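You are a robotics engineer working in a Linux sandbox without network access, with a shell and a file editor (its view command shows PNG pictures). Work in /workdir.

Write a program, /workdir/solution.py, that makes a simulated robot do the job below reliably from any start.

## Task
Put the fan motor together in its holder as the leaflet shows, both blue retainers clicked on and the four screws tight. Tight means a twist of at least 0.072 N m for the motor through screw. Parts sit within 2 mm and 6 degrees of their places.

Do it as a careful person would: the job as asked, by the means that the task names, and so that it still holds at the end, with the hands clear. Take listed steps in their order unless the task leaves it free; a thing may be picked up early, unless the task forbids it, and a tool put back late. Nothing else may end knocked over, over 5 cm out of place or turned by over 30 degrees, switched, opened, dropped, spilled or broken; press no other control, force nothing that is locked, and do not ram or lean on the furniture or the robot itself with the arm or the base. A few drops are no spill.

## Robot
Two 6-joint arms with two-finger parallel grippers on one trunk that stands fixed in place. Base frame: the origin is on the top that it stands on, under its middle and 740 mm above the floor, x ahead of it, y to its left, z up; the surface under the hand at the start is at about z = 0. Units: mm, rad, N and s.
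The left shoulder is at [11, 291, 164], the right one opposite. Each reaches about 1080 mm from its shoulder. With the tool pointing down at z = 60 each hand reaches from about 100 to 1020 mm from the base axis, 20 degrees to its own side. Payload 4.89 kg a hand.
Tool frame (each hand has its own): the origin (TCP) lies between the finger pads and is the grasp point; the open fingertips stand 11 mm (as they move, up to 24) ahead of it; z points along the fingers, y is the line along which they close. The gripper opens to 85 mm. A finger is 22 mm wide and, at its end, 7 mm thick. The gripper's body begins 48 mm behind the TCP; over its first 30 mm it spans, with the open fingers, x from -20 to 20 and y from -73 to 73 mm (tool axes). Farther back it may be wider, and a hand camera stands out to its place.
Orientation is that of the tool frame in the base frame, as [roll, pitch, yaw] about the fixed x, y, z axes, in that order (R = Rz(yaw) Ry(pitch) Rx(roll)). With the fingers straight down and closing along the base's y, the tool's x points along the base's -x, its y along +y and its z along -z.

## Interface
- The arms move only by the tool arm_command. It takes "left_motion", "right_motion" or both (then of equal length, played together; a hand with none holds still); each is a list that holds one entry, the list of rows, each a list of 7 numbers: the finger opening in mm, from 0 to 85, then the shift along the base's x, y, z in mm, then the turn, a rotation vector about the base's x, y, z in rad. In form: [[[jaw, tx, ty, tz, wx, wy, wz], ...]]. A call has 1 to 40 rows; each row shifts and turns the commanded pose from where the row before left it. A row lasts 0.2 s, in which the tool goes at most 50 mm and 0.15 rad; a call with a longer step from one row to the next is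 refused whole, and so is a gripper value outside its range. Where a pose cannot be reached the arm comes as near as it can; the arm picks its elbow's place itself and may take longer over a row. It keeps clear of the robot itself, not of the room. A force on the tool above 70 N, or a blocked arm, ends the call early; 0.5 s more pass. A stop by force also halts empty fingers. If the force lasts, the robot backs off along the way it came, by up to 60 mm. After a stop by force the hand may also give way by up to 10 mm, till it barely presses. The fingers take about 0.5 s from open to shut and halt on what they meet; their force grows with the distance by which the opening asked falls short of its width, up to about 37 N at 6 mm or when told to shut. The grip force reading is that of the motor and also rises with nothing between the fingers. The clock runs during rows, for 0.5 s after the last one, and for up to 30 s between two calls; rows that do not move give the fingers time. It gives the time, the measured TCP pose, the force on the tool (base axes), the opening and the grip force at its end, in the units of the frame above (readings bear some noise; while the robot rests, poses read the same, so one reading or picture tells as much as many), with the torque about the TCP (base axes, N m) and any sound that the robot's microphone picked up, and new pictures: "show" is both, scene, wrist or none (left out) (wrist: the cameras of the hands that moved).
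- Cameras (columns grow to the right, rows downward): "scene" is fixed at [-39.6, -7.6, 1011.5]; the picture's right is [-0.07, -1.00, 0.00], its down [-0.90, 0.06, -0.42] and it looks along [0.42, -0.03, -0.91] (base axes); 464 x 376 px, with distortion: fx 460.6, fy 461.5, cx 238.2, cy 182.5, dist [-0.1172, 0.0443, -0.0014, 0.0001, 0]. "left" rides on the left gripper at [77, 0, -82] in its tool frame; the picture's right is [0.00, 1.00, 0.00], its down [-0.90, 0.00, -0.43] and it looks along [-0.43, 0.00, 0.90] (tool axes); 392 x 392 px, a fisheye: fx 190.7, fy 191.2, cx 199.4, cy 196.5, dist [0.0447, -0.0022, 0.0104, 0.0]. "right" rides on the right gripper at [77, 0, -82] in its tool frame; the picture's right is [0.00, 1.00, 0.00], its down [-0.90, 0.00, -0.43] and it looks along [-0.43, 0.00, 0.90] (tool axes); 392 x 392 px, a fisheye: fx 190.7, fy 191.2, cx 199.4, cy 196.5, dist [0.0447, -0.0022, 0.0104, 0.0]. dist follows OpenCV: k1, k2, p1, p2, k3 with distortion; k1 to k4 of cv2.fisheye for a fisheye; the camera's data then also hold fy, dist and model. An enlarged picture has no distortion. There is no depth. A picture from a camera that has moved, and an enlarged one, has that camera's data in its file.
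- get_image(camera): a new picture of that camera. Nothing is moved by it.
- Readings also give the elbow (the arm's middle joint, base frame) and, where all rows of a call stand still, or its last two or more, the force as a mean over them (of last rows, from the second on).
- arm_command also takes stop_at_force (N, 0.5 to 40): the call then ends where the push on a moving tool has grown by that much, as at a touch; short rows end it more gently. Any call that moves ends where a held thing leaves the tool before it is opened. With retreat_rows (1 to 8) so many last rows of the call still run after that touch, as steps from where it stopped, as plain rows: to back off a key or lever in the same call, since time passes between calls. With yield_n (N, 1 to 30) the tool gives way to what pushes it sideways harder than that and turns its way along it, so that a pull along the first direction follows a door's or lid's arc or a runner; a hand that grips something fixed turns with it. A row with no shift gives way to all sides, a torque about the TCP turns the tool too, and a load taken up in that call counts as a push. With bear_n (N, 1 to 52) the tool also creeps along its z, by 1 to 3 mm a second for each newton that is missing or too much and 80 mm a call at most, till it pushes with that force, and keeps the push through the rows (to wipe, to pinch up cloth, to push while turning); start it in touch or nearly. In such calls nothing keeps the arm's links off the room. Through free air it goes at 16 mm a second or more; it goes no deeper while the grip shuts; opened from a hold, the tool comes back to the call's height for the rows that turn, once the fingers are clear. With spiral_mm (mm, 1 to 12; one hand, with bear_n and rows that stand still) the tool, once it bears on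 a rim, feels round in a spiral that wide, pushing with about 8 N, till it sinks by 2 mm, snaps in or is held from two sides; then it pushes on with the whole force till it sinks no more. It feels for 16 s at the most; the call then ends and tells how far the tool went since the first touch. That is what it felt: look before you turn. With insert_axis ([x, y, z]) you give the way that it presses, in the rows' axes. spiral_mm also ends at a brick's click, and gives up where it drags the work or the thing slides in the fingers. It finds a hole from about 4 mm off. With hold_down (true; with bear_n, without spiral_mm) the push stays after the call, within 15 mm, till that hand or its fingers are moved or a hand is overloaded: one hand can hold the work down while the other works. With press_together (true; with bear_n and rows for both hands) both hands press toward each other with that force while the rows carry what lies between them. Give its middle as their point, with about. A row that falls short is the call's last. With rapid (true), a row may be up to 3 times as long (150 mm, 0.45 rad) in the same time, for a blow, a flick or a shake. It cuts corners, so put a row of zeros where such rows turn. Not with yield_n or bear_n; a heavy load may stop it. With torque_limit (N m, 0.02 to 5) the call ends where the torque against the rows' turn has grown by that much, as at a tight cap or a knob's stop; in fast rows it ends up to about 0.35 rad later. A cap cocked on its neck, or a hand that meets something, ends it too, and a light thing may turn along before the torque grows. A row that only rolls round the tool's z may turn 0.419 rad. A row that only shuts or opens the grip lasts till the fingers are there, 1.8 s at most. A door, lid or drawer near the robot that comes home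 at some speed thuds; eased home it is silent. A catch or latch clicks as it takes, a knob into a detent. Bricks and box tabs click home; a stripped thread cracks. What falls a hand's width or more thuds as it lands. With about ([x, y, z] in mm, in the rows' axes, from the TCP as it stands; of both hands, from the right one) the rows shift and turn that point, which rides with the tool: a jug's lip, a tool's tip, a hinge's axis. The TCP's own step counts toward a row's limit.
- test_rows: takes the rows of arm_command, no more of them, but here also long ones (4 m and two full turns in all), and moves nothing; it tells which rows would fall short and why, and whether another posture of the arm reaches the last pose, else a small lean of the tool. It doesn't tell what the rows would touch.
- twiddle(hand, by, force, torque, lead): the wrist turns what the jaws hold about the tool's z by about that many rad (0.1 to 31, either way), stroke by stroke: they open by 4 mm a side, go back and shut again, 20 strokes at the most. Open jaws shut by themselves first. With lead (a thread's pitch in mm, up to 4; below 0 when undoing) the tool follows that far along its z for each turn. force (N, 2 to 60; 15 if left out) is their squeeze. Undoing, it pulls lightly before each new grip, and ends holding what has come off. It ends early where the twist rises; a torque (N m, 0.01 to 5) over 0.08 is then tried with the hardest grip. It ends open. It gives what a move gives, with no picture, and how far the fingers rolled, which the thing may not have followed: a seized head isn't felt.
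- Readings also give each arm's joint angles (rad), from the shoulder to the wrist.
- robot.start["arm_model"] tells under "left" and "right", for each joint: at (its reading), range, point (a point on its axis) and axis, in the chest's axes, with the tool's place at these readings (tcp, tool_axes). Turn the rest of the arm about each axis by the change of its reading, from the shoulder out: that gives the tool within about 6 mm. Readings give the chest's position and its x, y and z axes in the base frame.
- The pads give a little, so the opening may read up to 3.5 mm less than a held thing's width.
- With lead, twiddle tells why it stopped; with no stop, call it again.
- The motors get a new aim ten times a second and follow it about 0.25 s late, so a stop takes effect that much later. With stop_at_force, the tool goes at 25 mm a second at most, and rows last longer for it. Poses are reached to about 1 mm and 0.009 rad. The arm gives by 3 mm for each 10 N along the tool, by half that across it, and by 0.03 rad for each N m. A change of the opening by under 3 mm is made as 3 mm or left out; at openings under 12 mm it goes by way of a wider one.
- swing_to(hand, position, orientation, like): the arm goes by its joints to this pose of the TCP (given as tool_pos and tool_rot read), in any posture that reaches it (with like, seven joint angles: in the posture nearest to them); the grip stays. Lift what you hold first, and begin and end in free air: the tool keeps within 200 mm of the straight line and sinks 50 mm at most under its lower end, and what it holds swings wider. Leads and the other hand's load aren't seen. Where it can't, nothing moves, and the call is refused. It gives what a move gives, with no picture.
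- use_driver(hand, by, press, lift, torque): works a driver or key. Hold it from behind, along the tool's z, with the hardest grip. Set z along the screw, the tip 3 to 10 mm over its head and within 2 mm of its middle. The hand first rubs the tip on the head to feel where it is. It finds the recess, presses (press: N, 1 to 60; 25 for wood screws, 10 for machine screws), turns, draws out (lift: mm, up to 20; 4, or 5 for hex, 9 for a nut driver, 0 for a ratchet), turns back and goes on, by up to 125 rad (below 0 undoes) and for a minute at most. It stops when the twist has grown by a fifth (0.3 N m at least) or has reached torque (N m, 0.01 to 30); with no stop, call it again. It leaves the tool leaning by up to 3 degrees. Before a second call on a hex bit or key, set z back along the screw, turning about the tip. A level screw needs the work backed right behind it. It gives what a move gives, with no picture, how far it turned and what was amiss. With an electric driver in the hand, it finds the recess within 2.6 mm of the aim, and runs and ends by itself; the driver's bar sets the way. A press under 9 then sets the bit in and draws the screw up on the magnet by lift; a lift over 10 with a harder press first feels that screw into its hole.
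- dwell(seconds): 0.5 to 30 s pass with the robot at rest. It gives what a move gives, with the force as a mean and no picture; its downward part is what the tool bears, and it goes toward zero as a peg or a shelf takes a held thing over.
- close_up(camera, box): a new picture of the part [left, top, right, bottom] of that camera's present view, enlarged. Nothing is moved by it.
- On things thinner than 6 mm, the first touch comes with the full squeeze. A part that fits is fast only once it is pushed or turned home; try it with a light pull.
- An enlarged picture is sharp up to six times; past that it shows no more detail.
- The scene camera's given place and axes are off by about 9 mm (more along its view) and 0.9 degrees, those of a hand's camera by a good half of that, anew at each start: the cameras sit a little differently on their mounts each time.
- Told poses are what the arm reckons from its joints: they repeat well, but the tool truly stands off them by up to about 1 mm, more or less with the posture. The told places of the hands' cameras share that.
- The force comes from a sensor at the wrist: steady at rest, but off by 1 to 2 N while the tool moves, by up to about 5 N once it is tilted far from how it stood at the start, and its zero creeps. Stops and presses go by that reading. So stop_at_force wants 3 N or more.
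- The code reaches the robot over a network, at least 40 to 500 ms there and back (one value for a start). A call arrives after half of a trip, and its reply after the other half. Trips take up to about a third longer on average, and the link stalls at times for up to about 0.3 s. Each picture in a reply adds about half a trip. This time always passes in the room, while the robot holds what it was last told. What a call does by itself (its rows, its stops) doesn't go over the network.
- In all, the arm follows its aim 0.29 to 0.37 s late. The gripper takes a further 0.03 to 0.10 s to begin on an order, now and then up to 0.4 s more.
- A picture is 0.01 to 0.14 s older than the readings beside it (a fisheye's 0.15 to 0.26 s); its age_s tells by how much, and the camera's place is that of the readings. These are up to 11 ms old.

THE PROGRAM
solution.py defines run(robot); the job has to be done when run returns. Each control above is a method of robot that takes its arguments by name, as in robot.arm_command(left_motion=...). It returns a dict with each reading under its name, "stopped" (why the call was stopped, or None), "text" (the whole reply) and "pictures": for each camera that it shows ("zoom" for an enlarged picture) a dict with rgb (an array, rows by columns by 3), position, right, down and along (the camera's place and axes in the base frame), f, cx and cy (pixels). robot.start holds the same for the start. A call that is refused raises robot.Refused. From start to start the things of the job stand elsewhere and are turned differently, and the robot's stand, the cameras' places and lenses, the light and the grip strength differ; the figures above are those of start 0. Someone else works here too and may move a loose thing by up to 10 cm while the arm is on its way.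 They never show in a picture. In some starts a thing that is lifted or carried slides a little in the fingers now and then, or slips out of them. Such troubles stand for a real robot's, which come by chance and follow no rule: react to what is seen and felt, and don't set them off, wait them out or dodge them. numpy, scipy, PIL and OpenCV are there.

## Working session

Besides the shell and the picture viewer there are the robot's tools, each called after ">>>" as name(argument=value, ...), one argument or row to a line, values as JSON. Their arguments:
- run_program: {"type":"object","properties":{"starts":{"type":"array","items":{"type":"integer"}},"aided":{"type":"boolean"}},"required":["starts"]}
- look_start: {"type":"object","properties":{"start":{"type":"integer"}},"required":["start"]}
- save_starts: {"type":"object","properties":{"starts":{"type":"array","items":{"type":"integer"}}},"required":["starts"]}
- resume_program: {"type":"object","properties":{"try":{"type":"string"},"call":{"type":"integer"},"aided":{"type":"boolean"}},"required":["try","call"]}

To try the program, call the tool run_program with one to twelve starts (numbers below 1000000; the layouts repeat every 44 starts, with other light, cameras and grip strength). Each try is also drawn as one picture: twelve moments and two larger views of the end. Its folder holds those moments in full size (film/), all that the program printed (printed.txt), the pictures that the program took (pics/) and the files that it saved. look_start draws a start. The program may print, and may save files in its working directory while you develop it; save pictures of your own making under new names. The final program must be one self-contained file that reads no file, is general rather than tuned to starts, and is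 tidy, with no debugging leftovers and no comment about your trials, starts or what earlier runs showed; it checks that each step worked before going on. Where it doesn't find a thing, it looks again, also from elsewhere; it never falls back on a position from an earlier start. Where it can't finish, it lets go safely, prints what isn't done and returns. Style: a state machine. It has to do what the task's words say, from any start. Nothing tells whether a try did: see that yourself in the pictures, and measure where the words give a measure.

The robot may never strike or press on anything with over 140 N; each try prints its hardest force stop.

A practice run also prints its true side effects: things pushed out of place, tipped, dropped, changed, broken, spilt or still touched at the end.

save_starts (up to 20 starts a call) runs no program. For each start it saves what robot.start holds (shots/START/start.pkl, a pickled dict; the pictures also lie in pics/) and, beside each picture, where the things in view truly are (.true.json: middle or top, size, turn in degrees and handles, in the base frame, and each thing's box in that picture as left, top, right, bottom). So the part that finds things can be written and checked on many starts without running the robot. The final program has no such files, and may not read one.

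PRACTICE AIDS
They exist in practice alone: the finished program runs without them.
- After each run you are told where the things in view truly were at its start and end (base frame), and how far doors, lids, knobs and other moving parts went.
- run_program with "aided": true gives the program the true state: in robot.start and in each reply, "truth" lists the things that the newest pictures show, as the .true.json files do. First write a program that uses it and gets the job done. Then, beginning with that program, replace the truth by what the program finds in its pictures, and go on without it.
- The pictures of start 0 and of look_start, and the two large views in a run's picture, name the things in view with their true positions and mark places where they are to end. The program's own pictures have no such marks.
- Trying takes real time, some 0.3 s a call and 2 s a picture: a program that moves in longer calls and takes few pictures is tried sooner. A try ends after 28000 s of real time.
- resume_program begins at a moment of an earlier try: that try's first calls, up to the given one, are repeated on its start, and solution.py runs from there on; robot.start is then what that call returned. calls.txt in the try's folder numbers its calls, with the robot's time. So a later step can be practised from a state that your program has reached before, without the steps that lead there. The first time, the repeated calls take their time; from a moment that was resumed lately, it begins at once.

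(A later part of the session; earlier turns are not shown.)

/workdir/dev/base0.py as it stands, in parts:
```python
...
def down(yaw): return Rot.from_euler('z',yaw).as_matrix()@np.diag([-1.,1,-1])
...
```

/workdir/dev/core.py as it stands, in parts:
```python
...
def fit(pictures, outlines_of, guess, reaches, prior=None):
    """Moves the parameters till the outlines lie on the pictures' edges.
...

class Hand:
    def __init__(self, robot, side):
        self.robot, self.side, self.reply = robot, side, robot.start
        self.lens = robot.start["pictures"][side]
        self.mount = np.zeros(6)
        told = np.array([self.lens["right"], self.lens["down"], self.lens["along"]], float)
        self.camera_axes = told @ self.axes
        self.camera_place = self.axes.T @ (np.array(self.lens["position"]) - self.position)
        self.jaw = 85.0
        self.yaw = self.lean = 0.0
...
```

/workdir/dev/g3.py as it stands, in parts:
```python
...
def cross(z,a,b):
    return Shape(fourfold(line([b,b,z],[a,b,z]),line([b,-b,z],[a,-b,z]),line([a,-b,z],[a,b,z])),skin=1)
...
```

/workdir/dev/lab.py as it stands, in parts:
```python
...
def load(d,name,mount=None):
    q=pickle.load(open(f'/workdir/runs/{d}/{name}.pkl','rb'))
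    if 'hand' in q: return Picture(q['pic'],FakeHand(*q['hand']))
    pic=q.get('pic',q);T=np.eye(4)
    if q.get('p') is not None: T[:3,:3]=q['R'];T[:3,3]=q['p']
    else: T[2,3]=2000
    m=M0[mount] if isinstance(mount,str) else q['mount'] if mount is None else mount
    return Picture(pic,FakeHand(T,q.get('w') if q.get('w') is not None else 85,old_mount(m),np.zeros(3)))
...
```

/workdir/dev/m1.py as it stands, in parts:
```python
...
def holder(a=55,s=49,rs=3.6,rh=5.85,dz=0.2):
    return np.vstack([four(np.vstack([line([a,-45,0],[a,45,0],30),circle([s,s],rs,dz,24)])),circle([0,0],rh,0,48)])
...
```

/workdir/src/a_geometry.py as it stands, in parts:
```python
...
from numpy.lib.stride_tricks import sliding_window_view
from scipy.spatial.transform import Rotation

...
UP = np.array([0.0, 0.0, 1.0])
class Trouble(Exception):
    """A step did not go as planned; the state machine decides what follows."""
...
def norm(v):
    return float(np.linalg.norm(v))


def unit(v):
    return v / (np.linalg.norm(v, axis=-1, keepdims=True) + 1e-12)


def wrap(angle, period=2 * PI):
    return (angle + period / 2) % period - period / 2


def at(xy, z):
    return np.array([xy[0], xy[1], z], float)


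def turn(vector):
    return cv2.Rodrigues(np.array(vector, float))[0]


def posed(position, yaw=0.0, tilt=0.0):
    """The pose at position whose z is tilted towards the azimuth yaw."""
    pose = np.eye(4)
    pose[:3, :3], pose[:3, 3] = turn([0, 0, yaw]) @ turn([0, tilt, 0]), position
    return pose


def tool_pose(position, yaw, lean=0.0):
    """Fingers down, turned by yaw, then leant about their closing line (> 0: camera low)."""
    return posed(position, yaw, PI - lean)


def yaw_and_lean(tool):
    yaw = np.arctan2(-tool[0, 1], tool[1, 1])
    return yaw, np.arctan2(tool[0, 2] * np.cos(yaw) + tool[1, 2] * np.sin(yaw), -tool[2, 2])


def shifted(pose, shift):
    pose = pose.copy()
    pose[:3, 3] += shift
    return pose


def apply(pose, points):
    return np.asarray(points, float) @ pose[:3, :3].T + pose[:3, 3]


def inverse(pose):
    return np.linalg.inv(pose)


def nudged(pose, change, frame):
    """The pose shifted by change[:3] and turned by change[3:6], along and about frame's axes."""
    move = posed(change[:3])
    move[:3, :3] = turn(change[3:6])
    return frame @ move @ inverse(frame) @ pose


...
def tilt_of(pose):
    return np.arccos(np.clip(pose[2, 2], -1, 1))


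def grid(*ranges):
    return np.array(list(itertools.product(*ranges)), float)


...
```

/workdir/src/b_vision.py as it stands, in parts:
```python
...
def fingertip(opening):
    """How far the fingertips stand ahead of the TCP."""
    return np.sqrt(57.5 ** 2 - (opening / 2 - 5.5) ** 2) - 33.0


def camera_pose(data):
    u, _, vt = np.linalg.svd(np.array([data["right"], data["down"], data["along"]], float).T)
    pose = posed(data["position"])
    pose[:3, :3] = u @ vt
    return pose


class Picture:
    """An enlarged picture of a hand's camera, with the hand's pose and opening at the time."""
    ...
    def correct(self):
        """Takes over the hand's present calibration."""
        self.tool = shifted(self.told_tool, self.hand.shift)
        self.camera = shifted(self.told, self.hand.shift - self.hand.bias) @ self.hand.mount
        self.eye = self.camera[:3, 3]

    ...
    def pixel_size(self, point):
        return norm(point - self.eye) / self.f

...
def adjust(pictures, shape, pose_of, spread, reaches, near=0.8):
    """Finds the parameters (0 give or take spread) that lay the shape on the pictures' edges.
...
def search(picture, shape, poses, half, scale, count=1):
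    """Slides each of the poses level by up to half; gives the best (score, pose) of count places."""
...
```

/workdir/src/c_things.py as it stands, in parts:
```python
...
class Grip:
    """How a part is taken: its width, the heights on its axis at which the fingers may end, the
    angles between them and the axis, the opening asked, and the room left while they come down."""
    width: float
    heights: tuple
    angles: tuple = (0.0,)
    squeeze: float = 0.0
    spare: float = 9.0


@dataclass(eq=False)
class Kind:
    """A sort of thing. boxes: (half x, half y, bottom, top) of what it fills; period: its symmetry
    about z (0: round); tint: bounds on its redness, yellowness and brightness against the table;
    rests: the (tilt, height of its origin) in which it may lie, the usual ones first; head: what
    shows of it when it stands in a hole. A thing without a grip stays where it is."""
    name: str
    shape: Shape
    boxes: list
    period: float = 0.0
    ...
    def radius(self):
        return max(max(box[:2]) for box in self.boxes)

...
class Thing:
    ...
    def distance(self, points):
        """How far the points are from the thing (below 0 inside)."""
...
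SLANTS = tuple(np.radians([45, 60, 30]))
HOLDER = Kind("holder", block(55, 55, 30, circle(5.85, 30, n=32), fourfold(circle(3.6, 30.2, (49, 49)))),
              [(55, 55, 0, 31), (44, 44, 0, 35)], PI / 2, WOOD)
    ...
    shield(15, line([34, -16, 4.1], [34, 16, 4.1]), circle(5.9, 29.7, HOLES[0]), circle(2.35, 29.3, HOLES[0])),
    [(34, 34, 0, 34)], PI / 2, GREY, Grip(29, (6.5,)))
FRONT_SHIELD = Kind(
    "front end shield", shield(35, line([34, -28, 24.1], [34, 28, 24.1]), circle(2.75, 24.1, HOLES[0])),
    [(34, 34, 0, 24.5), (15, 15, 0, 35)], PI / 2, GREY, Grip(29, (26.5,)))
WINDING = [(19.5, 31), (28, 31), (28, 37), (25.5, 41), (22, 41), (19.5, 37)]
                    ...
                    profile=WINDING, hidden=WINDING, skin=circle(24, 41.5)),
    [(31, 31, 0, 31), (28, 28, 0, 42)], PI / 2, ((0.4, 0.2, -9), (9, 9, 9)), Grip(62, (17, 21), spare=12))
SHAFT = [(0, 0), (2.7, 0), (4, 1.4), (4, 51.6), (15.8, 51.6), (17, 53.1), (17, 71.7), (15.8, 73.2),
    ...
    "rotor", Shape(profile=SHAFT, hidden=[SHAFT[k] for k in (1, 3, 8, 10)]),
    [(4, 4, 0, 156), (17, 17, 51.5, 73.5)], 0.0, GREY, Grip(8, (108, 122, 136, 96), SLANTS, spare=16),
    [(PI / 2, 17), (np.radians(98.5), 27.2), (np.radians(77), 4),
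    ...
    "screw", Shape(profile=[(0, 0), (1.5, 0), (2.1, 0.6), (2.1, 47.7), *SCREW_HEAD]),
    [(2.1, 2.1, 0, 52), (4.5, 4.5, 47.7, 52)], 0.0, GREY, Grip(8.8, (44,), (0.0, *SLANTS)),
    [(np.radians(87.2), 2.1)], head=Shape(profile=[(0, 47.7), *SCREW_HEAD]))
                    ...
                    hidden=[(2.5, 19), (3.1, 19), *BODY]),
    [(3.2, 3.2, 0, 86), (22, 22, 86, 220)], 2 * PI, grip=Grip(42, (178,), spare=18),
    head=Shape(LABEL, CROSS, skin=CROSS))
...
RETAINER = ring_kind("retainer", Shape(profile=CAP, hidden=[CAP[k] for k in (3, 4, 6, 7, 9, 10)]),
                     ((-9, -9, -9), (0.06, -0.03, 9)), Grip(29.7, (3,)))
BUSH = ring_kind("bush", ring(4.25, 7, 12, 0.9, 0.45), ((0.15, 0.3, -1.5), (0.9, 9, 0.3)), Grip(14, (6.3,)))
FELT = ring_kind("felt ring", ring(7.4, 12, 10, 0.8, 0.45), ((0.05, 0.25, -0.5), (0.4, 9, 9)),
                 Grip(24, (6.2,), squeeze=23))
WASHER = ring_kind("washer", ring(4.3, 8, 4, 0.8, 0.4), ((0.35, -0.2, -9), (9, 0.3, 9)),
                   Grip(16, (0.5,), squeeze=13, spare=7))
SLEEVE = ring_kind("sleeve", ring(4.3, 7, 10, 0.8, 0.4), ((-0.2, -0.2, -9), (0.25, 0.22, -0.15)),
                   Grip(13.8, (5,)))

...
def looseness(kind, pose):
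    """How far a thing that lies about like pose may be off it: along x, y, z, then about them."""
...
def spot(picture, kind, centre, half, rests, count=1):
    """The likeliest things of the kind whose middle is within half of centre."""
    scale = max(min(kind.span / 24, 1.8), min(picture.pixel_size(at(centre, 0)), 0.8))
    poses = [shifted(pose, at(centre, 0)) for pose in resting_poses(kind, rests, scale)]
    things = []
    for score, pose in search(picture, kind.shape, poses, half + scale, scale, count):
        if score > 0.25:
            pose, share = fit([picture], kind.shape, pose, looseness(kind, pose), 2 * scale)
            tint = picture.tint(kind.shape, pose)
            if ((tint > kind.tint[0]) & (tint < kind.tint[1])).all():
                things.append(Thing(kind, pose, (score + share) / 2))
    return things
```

```bash
cd /workdir; cat solution.py | tail -60; ls runs | tail -30; ls shots | head -50
```

```text
    def look(self, point, radius):
        """An enlarged picture of what lies within radius of point."""
        lens, axes = self.lens, self.axes
        v = self.camera_axes @ (axes.T @ (np.asarray(point) - self.position) - self.camera_place)
        v = v - self.mount[:3]
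        off_axis = max(np.hypot(v[0], v[1]), 1e-6)
        angle = np.arctan2(off_axis, v[2])
        angle *= 1 + sum(k * angle ** (2 * i + 2) for i, k in enumerate(lens["dist"]))
        middle = np.array([lens["cx"], lens["cy"]]) + lens["f"] * angle * v[:2] / off_axis
        size = lens["rgb"].shape[1::-1]
        half = np.clip(lens["f"] * np.arctan(radius / norm(v)), size[0] / 12, size[0] / 2.6)
        middle = np.clip(middle, half, np.array(size) - half)
        box = [int(round(k)) for k in (*(middle - half), *(middle + half))]
        reply = self.robot.close_up(camera=self.side, box=box)
        return Picture(reply["pictures"]["zoom"], self.mount)

import pickle, sys, time
from PIL import Image
np.set_printoptions(precision=2,suppress=True,linewidth=200)
_LOG=open('log.txt','w')
def log(*a): print(*a,file=_LOG,flush=True)
def keep(pic,name,hand=None):
    d=dict(rgb=pic.rgb,f=pic.f,cx=pic.centre[0],cy=pic.centre[1],right=pic.told_axes[0],down=pic.told_axes[1],along=pic.told_axes[2],position=pic.told_eye)
    pickle.dump(dict(pic=d,p=hand and hand.position,R=None if hand is None else hand.axes,w=hand and hand.opening,mount=None if hand is None else hand.mount),open(name+'.pkl','wb'))
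    Image.fromarray(pic.rgb).save(name+'.png')
def st(h,t=''):
    r=h.reply
    extra=[l for l in r['text'].split('\n') if not any(k in l for k in ('tool_','_force','torque:','gripper_w','joint','elbow','chest','clock','mean force'))]
    extra=[e for e in extra if not e.startswith(('stop','hardest'))]
    why=(r['stopped'] or '').replace('the force on the tool changed by as much as was asked','TOUCH').split('; the commanded')[0].split('): ',1)[-1]
    log(t,h.side[0],'t',r['clock'],'p',h.position,'aim',h.aim,'F',h.force,'w',h.opening,'gf',r[h.side+'_grip_force'],why,*extra)
def hands0(robot):
    S=dict(robot.start)
    if 'left' not in S.get('pictures',{}) or 'right' not in S['pictures']:
        S['pictures']={c:robot.get_image(camera=c)['pictures'][c] for c in ('left','right','scene')}
        robot.start=S
    L,R=Hand(robot,'left'),Hand(robot,'right')
    L.mount=np.array([-3.67,1.84,-3.73,-2.94,-5.32,-3.99]);R.mount=np.array([-1.81,-3.05,9.96,-3.1,-7.51,-7.4])
    L.H=np.array([320.38,-26.34]);R.H=np.array([320.26,-25.18])
    for h in (L,R):
        h.resync();h.jaw=min(85,h.opening) if S[h.side+'_grip_force']<5 else 0
    return L,R
def truth(h,name):
    return [(t['centre'],t.get('yaw'),t.get('tilt'),t.get('foot_top_z'),*[(k,v) for k,v in t.items() if k not in ('name','centre','yaw','tilt','foot_top_z','size','box')]) for t in h.reply.get('truth',[]) if name in t['name']]
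def run(robot):
    L,R=Hand(robot,'left'),Hand(robot,'right')
    T={}
    def shoot(h,ys):
        for y in ys:
            for x in (150,325,500):
                keep(h.look([x,y,0],150),'v_%d_%d'%(x,y),h)
                for t in h.reply['truth']: T[(t['name'],tuple(t['centre']))]=t
    log(L.position,R.position)
    for h,y in ((L,290),(R,-290)):
        h.move(at(h.aim,350));h.move([400,y,350],rest=1);st(h)
    shoot(L,(190,380));shoot(R,(-380,-190))
    R.move([400,-20,350],rest=1);st(R);shoot(R,(0,))
    pickle.dump(list(T.values()),open('truth.pkl','wb'))
    keep(R.look([0,0,150],250),'pole',R)
002_start0
004_start0
005_start0
006_start0
007_start0
008_start0
009_start0
010_start0
011_start0
012_start0
013_start0
014_start0
015_start0
016_start0
017_start0
018_start0
019_start0
020_start0
020_start1
020_start2
020_start3
020_start4
020_start5
020_start6
020_start7
020_start8
020_start9
0
1
10
11
12
13
14
15
16
17
18
19
2
3
4
44
45
46
47
5
6
7
8
88
89
9
```

View /workdir/start0/pics/000_scene.png

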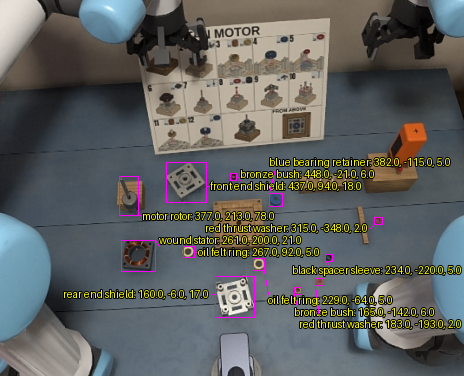

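```bash
cd /workdir; cat > /tmp/a.py <<'E'
import json,glob,pickle,numpy as np,cv2
ims=[]
for s in range(1,13):
    f=glob.glob(f'shots/{s}/pics/*scene.png')[0]
    ims.append(cv2.imread(f)[60:,:])
o=np.vstack([np.hstack(ims[i*4:i*4+4]) for i in range(3)])
cv2.imwrite('t.png',o)
T=pickle.load(open('dev/truth20.pkl','rb'))
print(type(T), len(T))
k=list(T)[1] if isinstance(T,dict) else 1
print(T[k])
E
python /tmp/a.py | cut -c1-3000
```

```text
<class 'dict'> 20
[{'name': 'rear end shield', 'centre': [417.0, -106.0, 17.0], 'size': [68.0, 68.0, 34.0], 'yaw': 4.0, 'tilt': 0, 'foot_top_z': [0.0, 34.0], 'box': [91, 47, 151, 100]}, {'name': 'wound stator', 'centre': [197.0, 126.0, 21.0], 'size': [62.0, 62.0, 42.0], 'yaw': 178.0, 'tilt': 0, 'foot_top_z': [0.0, 42.0], 'box': [238, -35, 281, -19]}, {'name': 'front end shield', 'centre': [219.0, 263.0, 18.0], 'size': [68.0, 68.0, 35.0], 'yaw': 117.0, 'tilt': 0, 'foot_top_z': [0.0, 35.0], 'box': [301, -24, 363, 25]}, {'name': 'motor rotor', 'centre': [394.0, 26.0, 17.0], 'size': [35.0, 35.0, 156.0], 'yaw': -99.0, 'tilt': 90, 'foot_top_z': [0.0, 35.0], 'box': [187, 12, 213, 101]}, {'name': 'black spacer sleeve', 'centre': [412.0, -278.0, 5.0], 'size': [13.0, 14.0, 10.0], 'yaw': 112.0, 'tilt': 0, 'foot_top_z': [0.0, 10.0], 'box': [45, 84, 55, 94]}, {'name': 'oil felt ring', 'centre': [282.0, -189.0, 5.0], 'size': [23.0, 23.0, 10.0], 'yaw': -174.0, 'tilt': 0, 'foot_top_z': [0.0, 10.0], 'box': [73, 6, 94, 25]}, {'name': 'bronze bush', 'centre': [259.0, -126.0, 6.0], 'size': [14.0, 14.0, 12.0], 'yaw': -164.0, 'tilt': 0, 'foot_top_z': [0.0, 12.0], 'box': [107, -10, 122, 3]}, {'name': 'red thrust washer', 'centre': [195.0, -319.0, 2.0], 'size': [15.0, 16.0, 4.0], 'yaw': -106.0, 'tilt': 0, 'foot_top_z': [0.0, 4.0], 'box': [30, -3, 38, 3]},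 {'name': 'oil felt ring', 'centre': [81.0, -55.0, 5.0], 'size': [23.0, 23.0, 10.0], 'yaw': -65.0, 'tilt': 0, 'foot_top_z': [0.0, 10.0]}, {'name': 'bronze bush', 'centre': [136.0, -61.0, 6.0], 'size': [14.0, 14.0, 12.0], 'yaw': 146.0, 'tilt': 0, 'foot_top_z': [0.0, 12.0]}, {'name': 'red thrust washer', 'centre': [169.0, -271.0, 2.0], 'size': [15.0, 16.0, 4.0], 'yaw': -83.0, 'tilt': 0, 'foot_top_z': [0.0, 4.0]}, {'name': 'blue bearing retainer', 'centre': [267.0, 65.0, 5.0], 'size': [29.0, 29.0, 11.0], 'yaw': 39.0, 'tilt': 0, 'foot_top_z': [0.0, 11.0], 'box': [214, -17, 233, 1]}, {'name': 'blue bearing retainer', 'centre': [413.0, -207.0, 5.0], 'size': [29.0, 29.0, 11.0], 'yaw': 148.0, 'tilt': 0, 'foot_top_z': [0.0, 11.0], 'box': [68, 71, 88, 92]}, {'name': 'motor through screw', 'centre': [360.0, -190.0, 30.0], 'size': [9.0, 9.0, 52.0], 'yaw': -90.0, 'tilt': 0, 'foot_top_z': [4.0, 56.0], 'box': [64, 42, 80, 55]}, {'name': 'motor through screw', 'centre': [360.0, -220.0, 30.0], 'size': [9.0, 9.0, 52.0], 'yaw': -90.0, 'tilt': 0, 'foot_top_z': [4.0, 56.0], 'box': [50, 46, 66, 60]}, {'name': 'motor through screw', 'centre': [360.0, -250.0, 30.0], 'size': [9.0, 9.0, 52.0], 'yaw': -90.0, 'tilt': 0, 'foot_top_z': [4.0, 56.0], 'box': [37, 49, 54, 64]}]
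```

View /workdir/t.png

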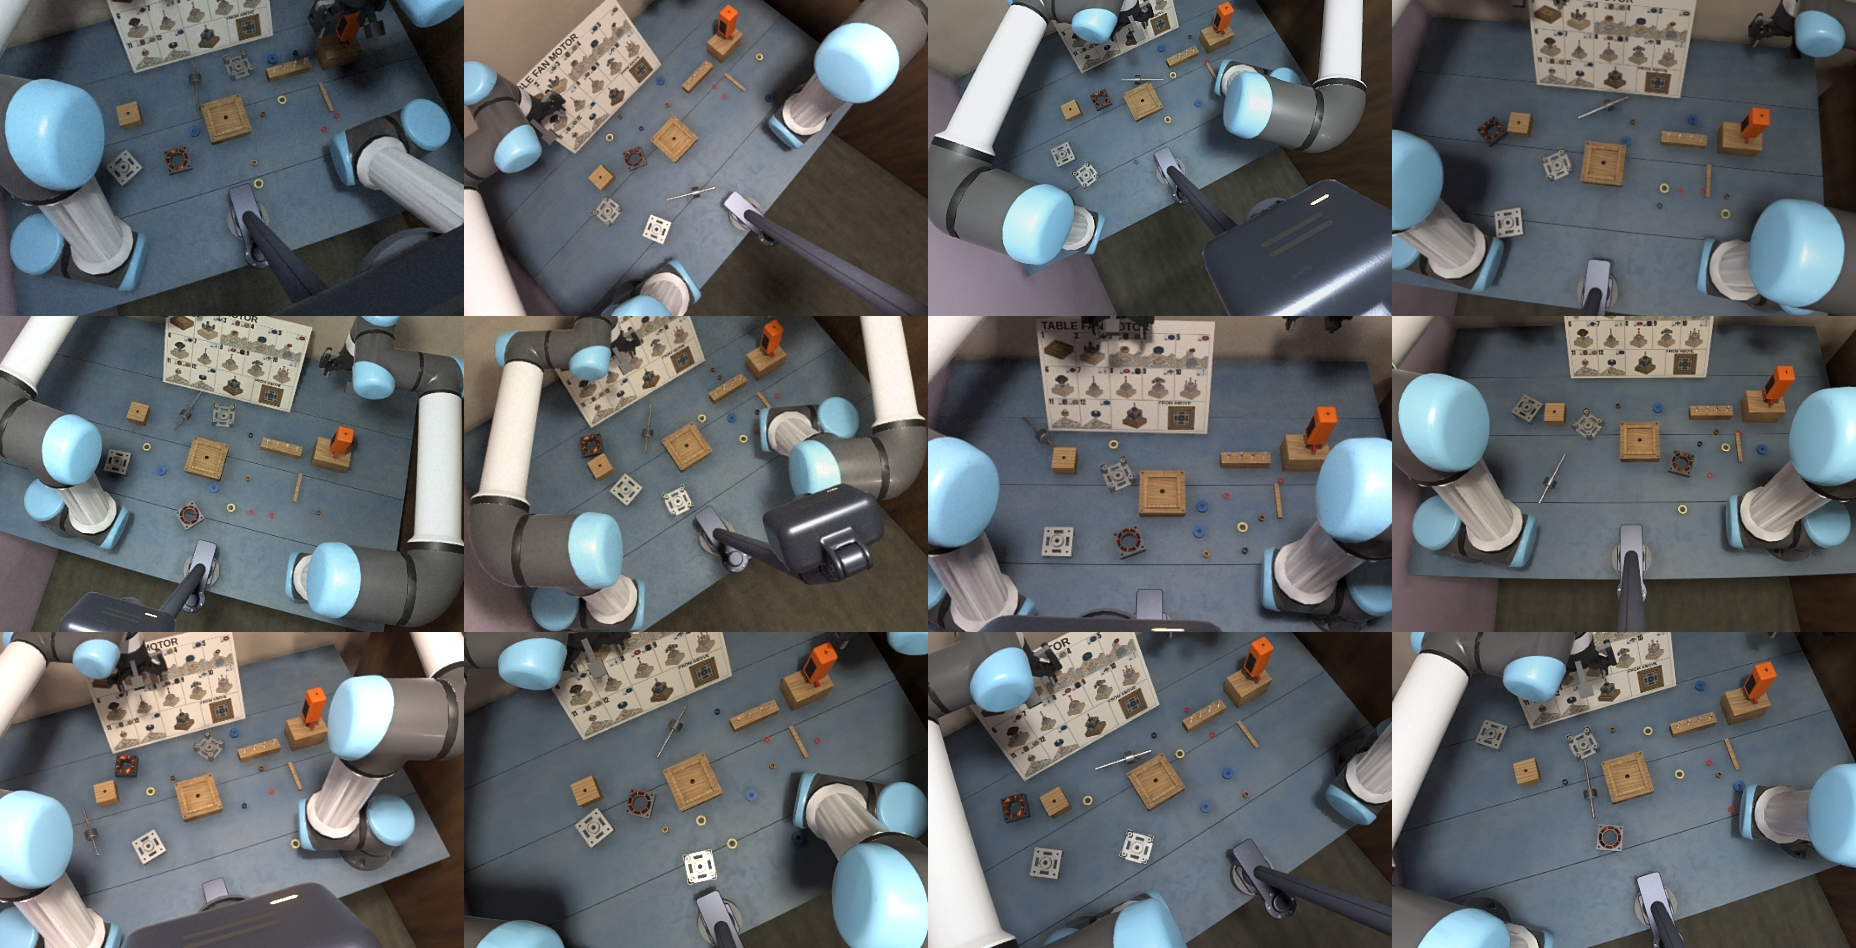

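```bash
cd /workdir; df -h . | tail -1; du -sh runs; ls runs/020_start1 runs/020_start1/pics | head -60; cat runs/020_start1/calls.txt | head -20 | cut -c1-200; cat runs/020_start1/pics/*zoom.json | head -c 700; python - <<'E'
import pickle
s=pickle.load(open('/workdir/shots/1/start.pkl','rb'))
print(s.keys()); print(s['arm_model']['left'])
E
```

```text
/dev/vda        252G  1.9G   80G   3% /
402M	runs
runs/020_start1:
calls.txt
film
film.png
log.txt
pics
pole.pkl
pole.png
printed.txt
solution.py
truth.pkl
v_150_-190.pkl
v_150_-190.png
v_150_-380.pkl
v_150_-380.png
v_150_0.pkl
v_150_0.png
v_150_190.pkl
v_150_190.png
v_150_380.pkl
v_150_380.png
v_325_-190.pkl
v_325_-190.png
v_325_-380.pkl
v_325_-380.png
v_325_0.pkl
v_325_0.png
v_325_190.pkl
v_325_190.png
v_325_380.pkl
v_325_380.png
v_500_-190.pkl
v_500_-190.png
v_500_-380.pkl
v_500_-380.png
v_500_0.pkl
v_500_0.png
v_500_190.pkl
v_500_190.png
v_500_380.pkl
v_500_380.png

runs/020_start1/pics:
000_left.json
000_left.png
000_right.json
000_right.png
000_scene.json
000_scene.png
006_zoom.json
006_zoom.png
007_zoom.json
007_zoom.png
008_zoom.json
008_zoom.png
009_zoom.json
009_zoom.png
010_zoom.json
010_zoom.png
011_zoom.json
1 1.4 s arm_command
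2 4.0 s arm_command
3 5.0 s arm_command
4 6.8 s arm_command
5 7.0 s close_up
6 7.4 s close_up
7 7.7 s close_up
8 8.1 s close_up
9 8.4 s close_up
10 8.8 s close_up
11 9.2 s close_up
12 9.5 s close_up
13 9.9 s close_up
14 10.3 s close_up
15 10.6 s close_up
16 11.0 s close_up
17 13.6 s arm_command
18 13.8 s close_up
19 14.2 s close_up
20 14.6 s close_up
{"position": [322.3, 290.0, 431.4], "right": [-0.0021, 1.0, -0.0011], "down": [0.9042, 0.0022, 0.4271], "along": [0.4271, -0.0001, -0.9042], "f": 310.8, "cx": 324.1, "cy": 527.9, "age_s": 0.188}{"position": [322.3, 290.0, 431.3], "right": [-0.0019, 1.0, -0.001], "down": [0.9042, 0.0021, 0.4271], "along": [0.4271, -0.0001, -0.9042], "f": 428.9, "cx": 336.7, "cy": 438.1, "age_s": 0.212}{"position": [322.3, 290.0, 431.4], "right": [-0.0019, 1.0, -0.001], "down": [0.9042, 0.0021, 0.4272], "along": [0.4272, -0.0001, -0.9042], "f": 576.9, "cx": 336.1, "cy": 229.7, "age_s": 0.22}{"position": [322.3, 290.0, 431.4], "right": [-0.0019, 1.0, -0.001], "down": [0.9042, 0.0021, 0.4272], "along": [0.4272, dict_keys(['stopped', 'text', 'clock', 'left_tool_pos', 'left_tool_rot', 'left_ft_force', 'left_wrist_torque', 'left_gripper_width', 'left_grip_force', 'left_joint angles', 'left_elbow', 'right_tool_pos', 'right_tool_rot', 'right_ft_force', 'right_wrist_torque', 'right_gripper_width', 'right_grip_force', 'right_joint angles', 'right_elbow', 'chest position', 'chest axes', 'pictures', 'arm_model'])
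{'at': [0.45832, 0.3269, 0.0, 1.38405, 1.70868, 1.56992, 0.45972], 'range': [[-2.96706, 2.96706], [-1.65806, 1.95477], [0.0, 0.0], [0.03491, 2.86234], [-1.15192, 4.76475], [-2.96706, 2.96706], [-3.05433, 3.05433]], 'point': [[60.0, 420.0, 0.0], [-1.1, 296.2, 0.0], [-1.1, 296.2, 0.0], [179.3, 353.3, 402.5], [527.4, 181.6, 347.7], [471.2, 67.7, 347.7], [560.6, 23.4, 247.5]], 'axis': [[0.0, 0.0, -1.0], [0.4425, 0.8968, 0.0], [0.0, 0.0, 0.0], [0.4425, 0.8968, 0.0], [-0.4425, -0.8968, 0.0], [0.8968, -0.4425, -0.0023], [0.0025, -0.0002, 1.0]], 'slides': [False, False, False, False, False, False, False], 'tcp': [560.3, 23.5, 105.5], 'tool_axes': [[-1.0, -0.0014, 0.0025], [-0.0014, 1.0, 0.0002], [-0.0025, 0.0002, -1.0]]}
```

```bash
cd /workdir; cat dev/e13.py | head -70; echo ------; cat dev/e14.py | head -50; grep -h -i "test_rows\|in reach\|fall short" -r runs/*/log.txt runs/*/printed.txt | cut -c1-420 | sort | uniq | head -12
```

```text
def settle(h,T,tol=0.45):
    for i in range(4):
        e=T-h.position
        if norm(e[:2])<tol: break
        h.move(h.aim+e)
def run(robot):
    L,R=hands0(robot)
    R.jaw=0
    R.move(at(R.aim,380));R.move([419,-385,380],yaw=-PI/2);R.move([419,-385,285]);settle(R,np.array([419.3,-384.6,285]));keep(R.look([419,-385,70],20),'d_back',R)
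    R.move(at(R.aim,265),step=2,stop_at_force=5);st(R,'enter');R.move(at(R.aim,200),step=4,stop_at_force=6);st(R,'in')
    R.grip(60);R.move(at(R.aim,280));keep(R.look([419,-385,200],60),'d_set',R);log(truth(R,'driver'))
    xy=np.array([295.3,-49.3]);R.jaw=17;R.move(at(xy,280),yaw=PI/4);R.move(at(xy,130));R.move(at(xy,120),step=0.7,stop_at_force=3);st(R,'plate')
    R.move(R.aim+[0,0,0.7]);R.grip(0);st(R,'head');log(R.reading('wrist_torque'))
    for k in range(8):
        R.move(R.aim,yaw=R.yaw-0.03,rest=2);log(k,R.reading('wrist_torque'),R.reading('tool_rot')*1000)
    keep(R.look(at(xy,104),15),'t_turn',R);log(truth(R,'through')[0])
    R.grip(17);R.move(at(R.aim,240))
    R.move([393,71,240],yaw=0);R.move([393,71,70],rest=1);keep(R.look([393,71,3],35),'lying',R);log([t for t in R.reply['truth'] if 'through' in t['name']])
------
def run(robot):
    L,R=Hand(robot,'left'),Hand(robot,'right')
    T={}
    def shoot(h,ys):
        for y in ys:
            for x in (150,325,500):
                keep(h.look([x,y,0],150),'v_%d_%d'%(x,y),h)
                for t in h.reply['truth']: T[(t['name'],tuple(t['centre']))]=t
    log(L.position,R.position)
    for h,y in ((L,290),(R,-290)):
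        h.move(at(h.aim,350));h.move([400,y,350],rest=1);st(h)
    shoot(L,(190,380));shoot(R,(-380,-190))
    R.move([400,-20,350],rest=1);st(R);shoot(R,(0,))
    pickle.dump(list(T.values()),open('truth.pkl','wb'))
    keep(R.look([0,0,150],250),'pole',R)
every row is in reach
left hand would fall short: row 1 (row 1: the arm would meet the robot's body; short by 75.0 mm and 0.0 rad; no clear posture reaches the last pose from here)
{'stopped': None, 'text': "left hand would fall short: row 1 (row 1: the arm would meet the robot's body; short by 197.0 mm and 0.0 rad; no clear posture reaches the last pose from here)", 'left hand would fall short': "row 1 (row 1: the arm would meet the robot's body; short by 197.0 mm and 0.0 rad; no clear posture reaches the last pose from here)", 'pictures': {}}
```

```bash
cd /workdir; python - <<'E'
import re
p='src/c_things.py'; s=open(p).read()
s=s.replace('''    """How a part is taken: its width, the heights on its axis at which the fingers may end, the
    angles between them and the axis, the opening asked, and the room left while they come down."""
    width: float
    heights: tuple
    angles''','''    """How a part is taken: its width, the heights on its axis at which the pads may begin, how far
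    they reach past that, the angles between the fingers and the axis in which it can be fitted,
    the opening asked, and the room left between the fingers while they come down."""
    width: float
    heights: tuple
    depth: float
    angles''')
for a,b in [("Grip(29, (6.5,))","Grip(29, (15,), 8.5)"),("Grip(29, (26.5,))","Grip(29, (35,), 8.5)"),("Grip(62, (17, 21), spare=12)","Grip(62, (31,), 14, spare=12)"),
 ("Grip(8, (108, 122, 136, 96), SLANTS, spare=16)","Grip(8, (114, 128, 144), 12, SLANTS, spare=16)"),("Grip(8.8, (44,), (0.0, *SLANTS))","Grip(8.8, (52,), 8, (0.0, *SLANTS))"),
 ("Grip(42, (178,), spare=18)","Grip(42, (220,), 42, spare=18)"),("Grip(29.7, (3,))","Grip(29.7, (9.5,), 6.5)"),("Grip(14, (6.3,))","Grip(14, (12,), 5.7)"),
 ("Grip(24, (6.2,), squeeze=23)","Grip(24, (10,), 3.8, squeeze=23)"),("Grip(16, (0.5,), squeeze=13, spare=7)","Grip(16, (4,), 3.5, squeeze=13, spare=7)"),("Grip(13.8, (5,))","Grip(13.8, (10,), 5)")]:
    assert a in s,a
    s=s.replace(a,b)
s=s.replace('''        if score > 0.25:
            pose, share = fit([picture], kind.shape, pose, looseness(kind, pose), 2 * scale)
            tint = picture.tint(kind.shape, pose)
            if ((tint > kind.tint[0]) & (tint < kind.tint[1])).all():
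                things.append(Thing(kind, pose, (score + share) / 2))
    return things''','''        if score > 0.25:
            pose, share = fit([picture], kind.shape, pose, looseness(kind, pose), 2 * scale)
            tint = picture.tint(kind.shape, pose)
            if ((tint > kind.tint[0]) & (tint < kind.tint[1])).all():
                things.append(Thing(kind, pose, (score + share) / 2))
    return things


def measure(pictures, kind, pose, half, spread):
    """The thing that stands within half of pose, turned about the same way."""
    shape = kind.head if kind.head and tilt_of(pose) < 0.05 else kind.shape
    scale = max(min(kind.radius / 20, 1.0), pictures[0].pixel_size(apply(pose, shape.middle)))
    score, pose = search(pictures[0], shape, [pose], half, scale)[0]
    pose, share = fit(pictures, shape, pose, spread, 3 * scale)
    return Thing(kind, pose, (score + share) / 2)''')
open(p,'w').write(s)
E
cat > src/d_hands.py <<'E'


# ---------------------------------------------------------------- hands
# Balls are rows of x, y, z and radius.

def finger_balls(opening):
    across = opening / 2 + np.array([1, 6.5])
    return grid(np.linspace(-10, 10, 6), [*across, *-across], fingertip(opening) - np.array([1, 5, 11, 17]), [1])


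def gripper_balls(opening):
    """Balls that fill the gripper and its camera, in the tool's frame."""
    half = opening / 2
    links = grid([-5, 5], half + np.array([7, 17, 25]), fingertip(opening) - np.array([26, 36, 46]), [8])
    side = np.vstack([links, grid([0], [20, max(half + 15, 45)], [-45, -65], [24])])
    rest = [[0, 0, -95, 48], [0, 0, -140, 48], [0, 0, -190, 48], [50, 0, -92, 26], [77, 0, -82, 28]]
    return np.vstack([finger_balls(opening), side, side * [1, -1, 1, 1], rest])


def filling_balls(kind):
    return np.vstack([grid(np.linspace(-x, x, 3 + int(x / 7)), np.linspace(-y, y, 3 + int(y / 7)),
                           np.linspace(low, top, 2 + int((top - low) / 20)), [0])
                      for x, y, low, top in kind.boxes])


def carried(balls, pose):
    return np.hstack([apply(pose, balls[:, :3]), balls[:, 3:]])


def lowest(balls):
    return (balls[:, 2] - balls[:, 3]).min()


def gap(balls, things):
    return min([(thing.distance(balls[:, :3]) - balls[:, 3]).min() for thing in things], default=np.inf)


def apart(balls, others):
    return (cdist(balls[:, :3], others[:, :3]) - balls[:, 3:] - others[:, 3]).min()


class Hand:
    """One arm with its gripper and camera. Poses are in the frame that both hands share."""

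    def __init__(self, robot, side):
        self.robot, self.side, self.reply = robot, side, robot.start
        self.outward = 1 if side == "left" else -1
        self.base = np.add(robot.start["chest position"], robot.start["arm_model"][side]["point"][0])
        self.mount, self.bias, self.shift = np.eye(4), np.zeros(3), np.zeros(3)
        self.lens = robot.start["pictures"][side]
        self.lens_pose = inverse(self.told) @ camera_pose(self.lens)
        self.jaw = 85.0
        self.load = None    # the thing in the fingers, with its pose in the tool's frame
        self.heard = ""

    @property
    def told(self):
        pose = posed(self.reply[f"{self.side}_tool_pos"])
        pose[:3, :3] = Rotation.from_euler("xyz", self.reply[f"{self.side}_tool_rot"]).as_matrix()
        return pose

    @property
    def pose(self):
        return shifted(self.told, self.shift)

    @property
    def opening(self):
        return float(self.reply[f"{self.side}_gripper_width"])

    @property
    def tips(self):
        """The height of the fingers' lowest point."""
        return lowest(carried(finger_balls(self.opening), self.pose))

    @property
    def foot(self):
        """Where the foot of the held thing is."""
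        return (self.pose @ self.load.pose)[:3, 3]

    def posture(self, tool):
        """The arm's heading, its wrist's roll and balls that fill its links; None out of reach."""
        wrist = tool[:3, 3] - 242 * tool[:3, 2]
        out = (wrist - self.base)[:2]
        if norm(out) < 190:
            return None
        heading = np.arctan2(out[1], out[0]) + self.outward * np.arcsin(134 / norm(out))
        ahead, left = turn([0, 0, heading]).T[:2]
        inward = -self.outward * left
        knuckle = wrist - 100 * unit(np.cross(tool[:3, 2], left))
        x, z = (knuckle - self.base) @ ahead, knuckle[2] - self.base[2]
        length = np.hypot(x, z)
        roll = np.arctan2(-left @ tool[:3, 0], left @ tool[:3, 1])
        if not 130 < length < 800 or abs(roll) > 3.02:
            return None
        rise = np.arctan2(z, x) + np.arccos((425 ** 2 + length ** 2 - 392 ** 2) / (2 * 425 * length))
        elbow = self.base + 425 * (np.cos(rise) * ahead + np.sin(rise) * UP)
        centres = np.vstack([np.linspace(self.base, elbow, 6) + 138 * inward,
                             np.linspace(elbow + 7 * inward, knuckle - 127 * inward, 6), knuckle, wrist])
        return Posture(heading, roll, np.hstack([centres, np.full((len(centres), 1), 60)]))

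    def sweep(self, poses):
        """Balls that fill the arm and its load at all of the poses; None if one is out of reach."""
        postures = [self.posture(pose) for pose in poses]
        if None in postures:
            return None
        balls = gripper_balls(self.opening)
        if self.load:
            balls = np.vstack([balls, carried(filling_balls(self.load.kind), self.load.pose)])
        return np.vstack([carried(balls, pose) for pose in poses] + [posture.links for posture in postures])

    def coordinates(self, tool):
        """x, y, z, the yaw counted the way that keeps the wrist within its range, and the lean."""
        yaw, lean = yaw_and_lean(tool)
        out, posture = tool[:3, 3] - self.base, self.posture(tool)
        near = posture.heading + posture.roll if posture else np.arctan2(out[1], out[0])
        return np.array([*tool[:3, 3], near + wrap(yaw - near), lean])

    def path(self, corners, step, swing=0.13):
        """Tool poses through the corners, at most step (mm) and swing (rad) apart."""
        poses = corners[:1]
        for a, b in itertools.pairwise(map(self.coordinates, corners)):
            n = int(max(1, np.ceil(norm((b - a)[:3]) / step), np.ceil(np.abs(b - a)[3:].sum() / swing)))
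            poses += [tool_pose(v[:3], *v[3:]) for v in np.linspace(a, b, n + 1)[1:]]
        return poses

    def rows(self, corners, step, swing=0.13):
        return [[float(v) for v in (self.jaw, *(b - a)[:3, 3],
                                    *Rotation.from_matrix(b[:3, :3] @ a[:3, :3].T).as_rotvec())]
                for a, b in itertools.pairwise(self.path([self.pose, *corners], step, swing))]

    def steps(self, shift, step):
        n = int(np.ceil(norm(shift) / step)) or 1
        return [[float(v) for v in (self.jaw, *(shift / n), 0, 0, 0)] for _ in range(n)]

    def still(self, count):
        return self.steps(np.zeros(3), 1) * count

    def would_reach(self, corners):
        rows = self.rows(corners, 120, 0.5)
        return "fall short" not in self.robot.test_rows(**{f"{self.side}_motion": [rows[:40]]})["text"]

    def note(self, reply):
        self.reply = reply
        self.heard += str(reply.get("heard") or "")
        return reply["stopped"] or ""

    def play(self, rows, **options):
        """Returns whether a touch ended the rows; any other stop is trouble."""
        for first in range(0, len(rows), 40):
            motion = {f"{self.side}_motion": [rows[first:first + 40]]}
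            stopped = self.note(self.robot.arm_command(**motion, **options))
            if "as much as was asked" in stopped:
                return True
            if stopped:
                raise Trouble(f"the {self.side} hand was stopped: {stopped}")
        return False

    def move(self, *corners):
        """Goes through the corners, with a short halt at each so that none is cut."""
        self.play(self.rows([corner for corner in corners for _ in range(2)], 35))
        if norm((self.pose - corners[-1])[:3, 3]) > 8:
            raise Trouble(f"the {self.side} hand fell short of its aim")

    def slide(self, shift, step=15.0):
        self.play(self.steps(shift, step) + self.still(1))

    def feel(self, shift, force, step):
        """Moves by shift, or till it touches with force; returns whether it touched."""
        return self.play(self.steps(shift, step), stop_at_force=force)

    def settle(self, target, point=(0, 0, 0)):
        """Brings point (in the tool's frame) to target with small corrections."""
        for _ in range(5):
            miss = target - apply(self.pose, point)
            if norm(miss[:2]) < 0.35 and abs(miss[2]) < 0.6:
                return
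            self.slide(miss)

    def grip(self, opening):
        self.jaw = float(min(opening, 85))
        self.play(self.still(2))

    def look(self, point, radius):
        """An enlarged picture of what lies within radius of point."""
        lens, v = self.lens, apply(inverse(self.pose @ self.lens_pose @ self.mount), point)
        off_axis = max(norm(v[:2]), 1e-6)
        angle = np.arctan2(off_axis, v[2])
        angle *= 1 + sum(k * angle ** (2 * i + 2) for i, k in enumerate(lens["dist"]))
        middle = np.array([lens["cx"], lens["cy"]]) + lens["f"] * angle * v[:2] / off_axis
        size = np.array(np.shape(lens["rgb"])[1::-1])
        half = np.clip(lens["f"] * np.arctan(radius / norm(v)), size[0] / 12, size[0] / 2.6)
        middle = np.clip(middle, half, size - half)
        box = [int(round(k)) for k in (*(middle - half), *(middle + half))]
        return Picture(self.robot.close_up(camera=self.side, box=box)["pictures"]["zoom"], self)

    def calibrate(self, pictures, holder):
        """Fits the camera's mount to pictures of the holder taken all round; returns its pose."""
        self.bias = at(np.mean([(p.told - p.told_tool @ self.lens_pose)[:2, 3] for p in pictures[:3]], 0), 0)
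        mount, frame = self.mount, posed(holder[:3, 3])

        def pose_of(x):
            self.mount = mount @ nudged(np.eye(4), x[:6], np.eye(4))
            for picture in pictures:
                picture.correct()
            return nudged(holder, [x[6], x[7], 0, 0, 0, x[8]], frame)

        spread = [6, 6, 8, 0.01, 0.01, 0.01, 10, 10, 0.01]
        x, share = adjust(pictures, HOLDER.shape, pose_of, spread, [24, 16, 10, 6, 4, 2.5, 2, 2])
        if share < 0.5:
            self.mount = mount
            raise Trouble(f"the {self.side} camera does not agree with the holder")
        return pose_of(x)

    def check_load(self):
        """Measures how the held thing sits in the fingers."""
        kind = self.load.kind
        held = Thing(kind, self.pose @ self.load.pose)
        picture = self.look(held.middle, kind.span + 8)
        pads = self.pose @ posed([0, 0, fingertip(self.opening) - kind.grip.depth / 2])
        spread = 1.5, 0.5, 0.2, 0.01, 0.02 * (kind.height > 45), 0.03 * bool(kind.period)
        pose, share = fit([picture], kind.shape, held.pose, spread, 2.0, pads)
        self.load = Thing(kind, inverse(self.pose) @ pose, share)
        if share < 0.25:
            raise Trouble(f"the {kind.name} is not where the fingers took it")
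E
python - <<'E'
p='/workdir/src/a_geometry.py'; s=open(p).read()
s=s.replace("from scipy.spatial.transform","from scipy.spatial.distance import cdist\nfrom scipy.spatial.transform")
open(p,'w').write(s)
p='/workdir/src/d_hands.py'; s=open(p).read()
s=s.replace('''class Hand:
''','''@dataclass(eq=False)
class Posture:
    heading: float
    roll: float
    links: np.ndarray


class Hand:
''').replace('''"""The arm's heading, its wrist's roll and balls that fill its links; None out of reach."""''','''"""How the arm stands with its tool at that pose; None out of reach."""''')
open(p,'w').write(s)
E
```

```text
(no output)
```

```bash
cd /workdir; ls -la src; grep -n "class Posture" -A5 src/d_hands.py; grep -n "def measure" -A8 src/c_things.py; grep -n cdist src/a_geometry.py; python -c "
exec(open('dev/lab.py').read()); print('ok')"
```

```text
total 52
drwxr-xr-x 2 agent agent  4096 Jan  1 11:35 .
drwxr-xr-x 8 agent agent  4096 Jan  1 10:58 ..
-rw-r--r-- 1 agent agent  5722 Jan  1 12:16 a_geometry.py
-rw-r--r-- 1 agent agent  9866 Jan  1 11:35 b_vision.py
-rw-r--r-- 1 agent agent  9726 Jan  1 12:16 c_things.py
-rw-r--r-- 1 agent agent 10330 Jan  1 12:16 d_hands.py
43:class Posture:
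44-    heading: float
45-    roll: float
46-    links: np.ndarray
47-
48-
187:def measure(pictures, kind, pose, half, spread):
188-    """The thing that stands within half of pose, turned about the same way."""
189-    shape = kind.head if kind.head and tilt_of(pose) < 0.05 else kind.shape
190-    scale = max(min(kind.radius / 20, 1.0), pictures[0].pixel_size(apply(pose, shape.middle)))
191-    score, pose = search(pictures[0], shape, [pose], half, scale)[0]
192-    pose, share = fit(pictures, shape, pose, spread, 3 * scale)
193-    return Thing(kind, pose, (score + share) / 2)
7:from scipy.spatial.distance import cdist
ok
```

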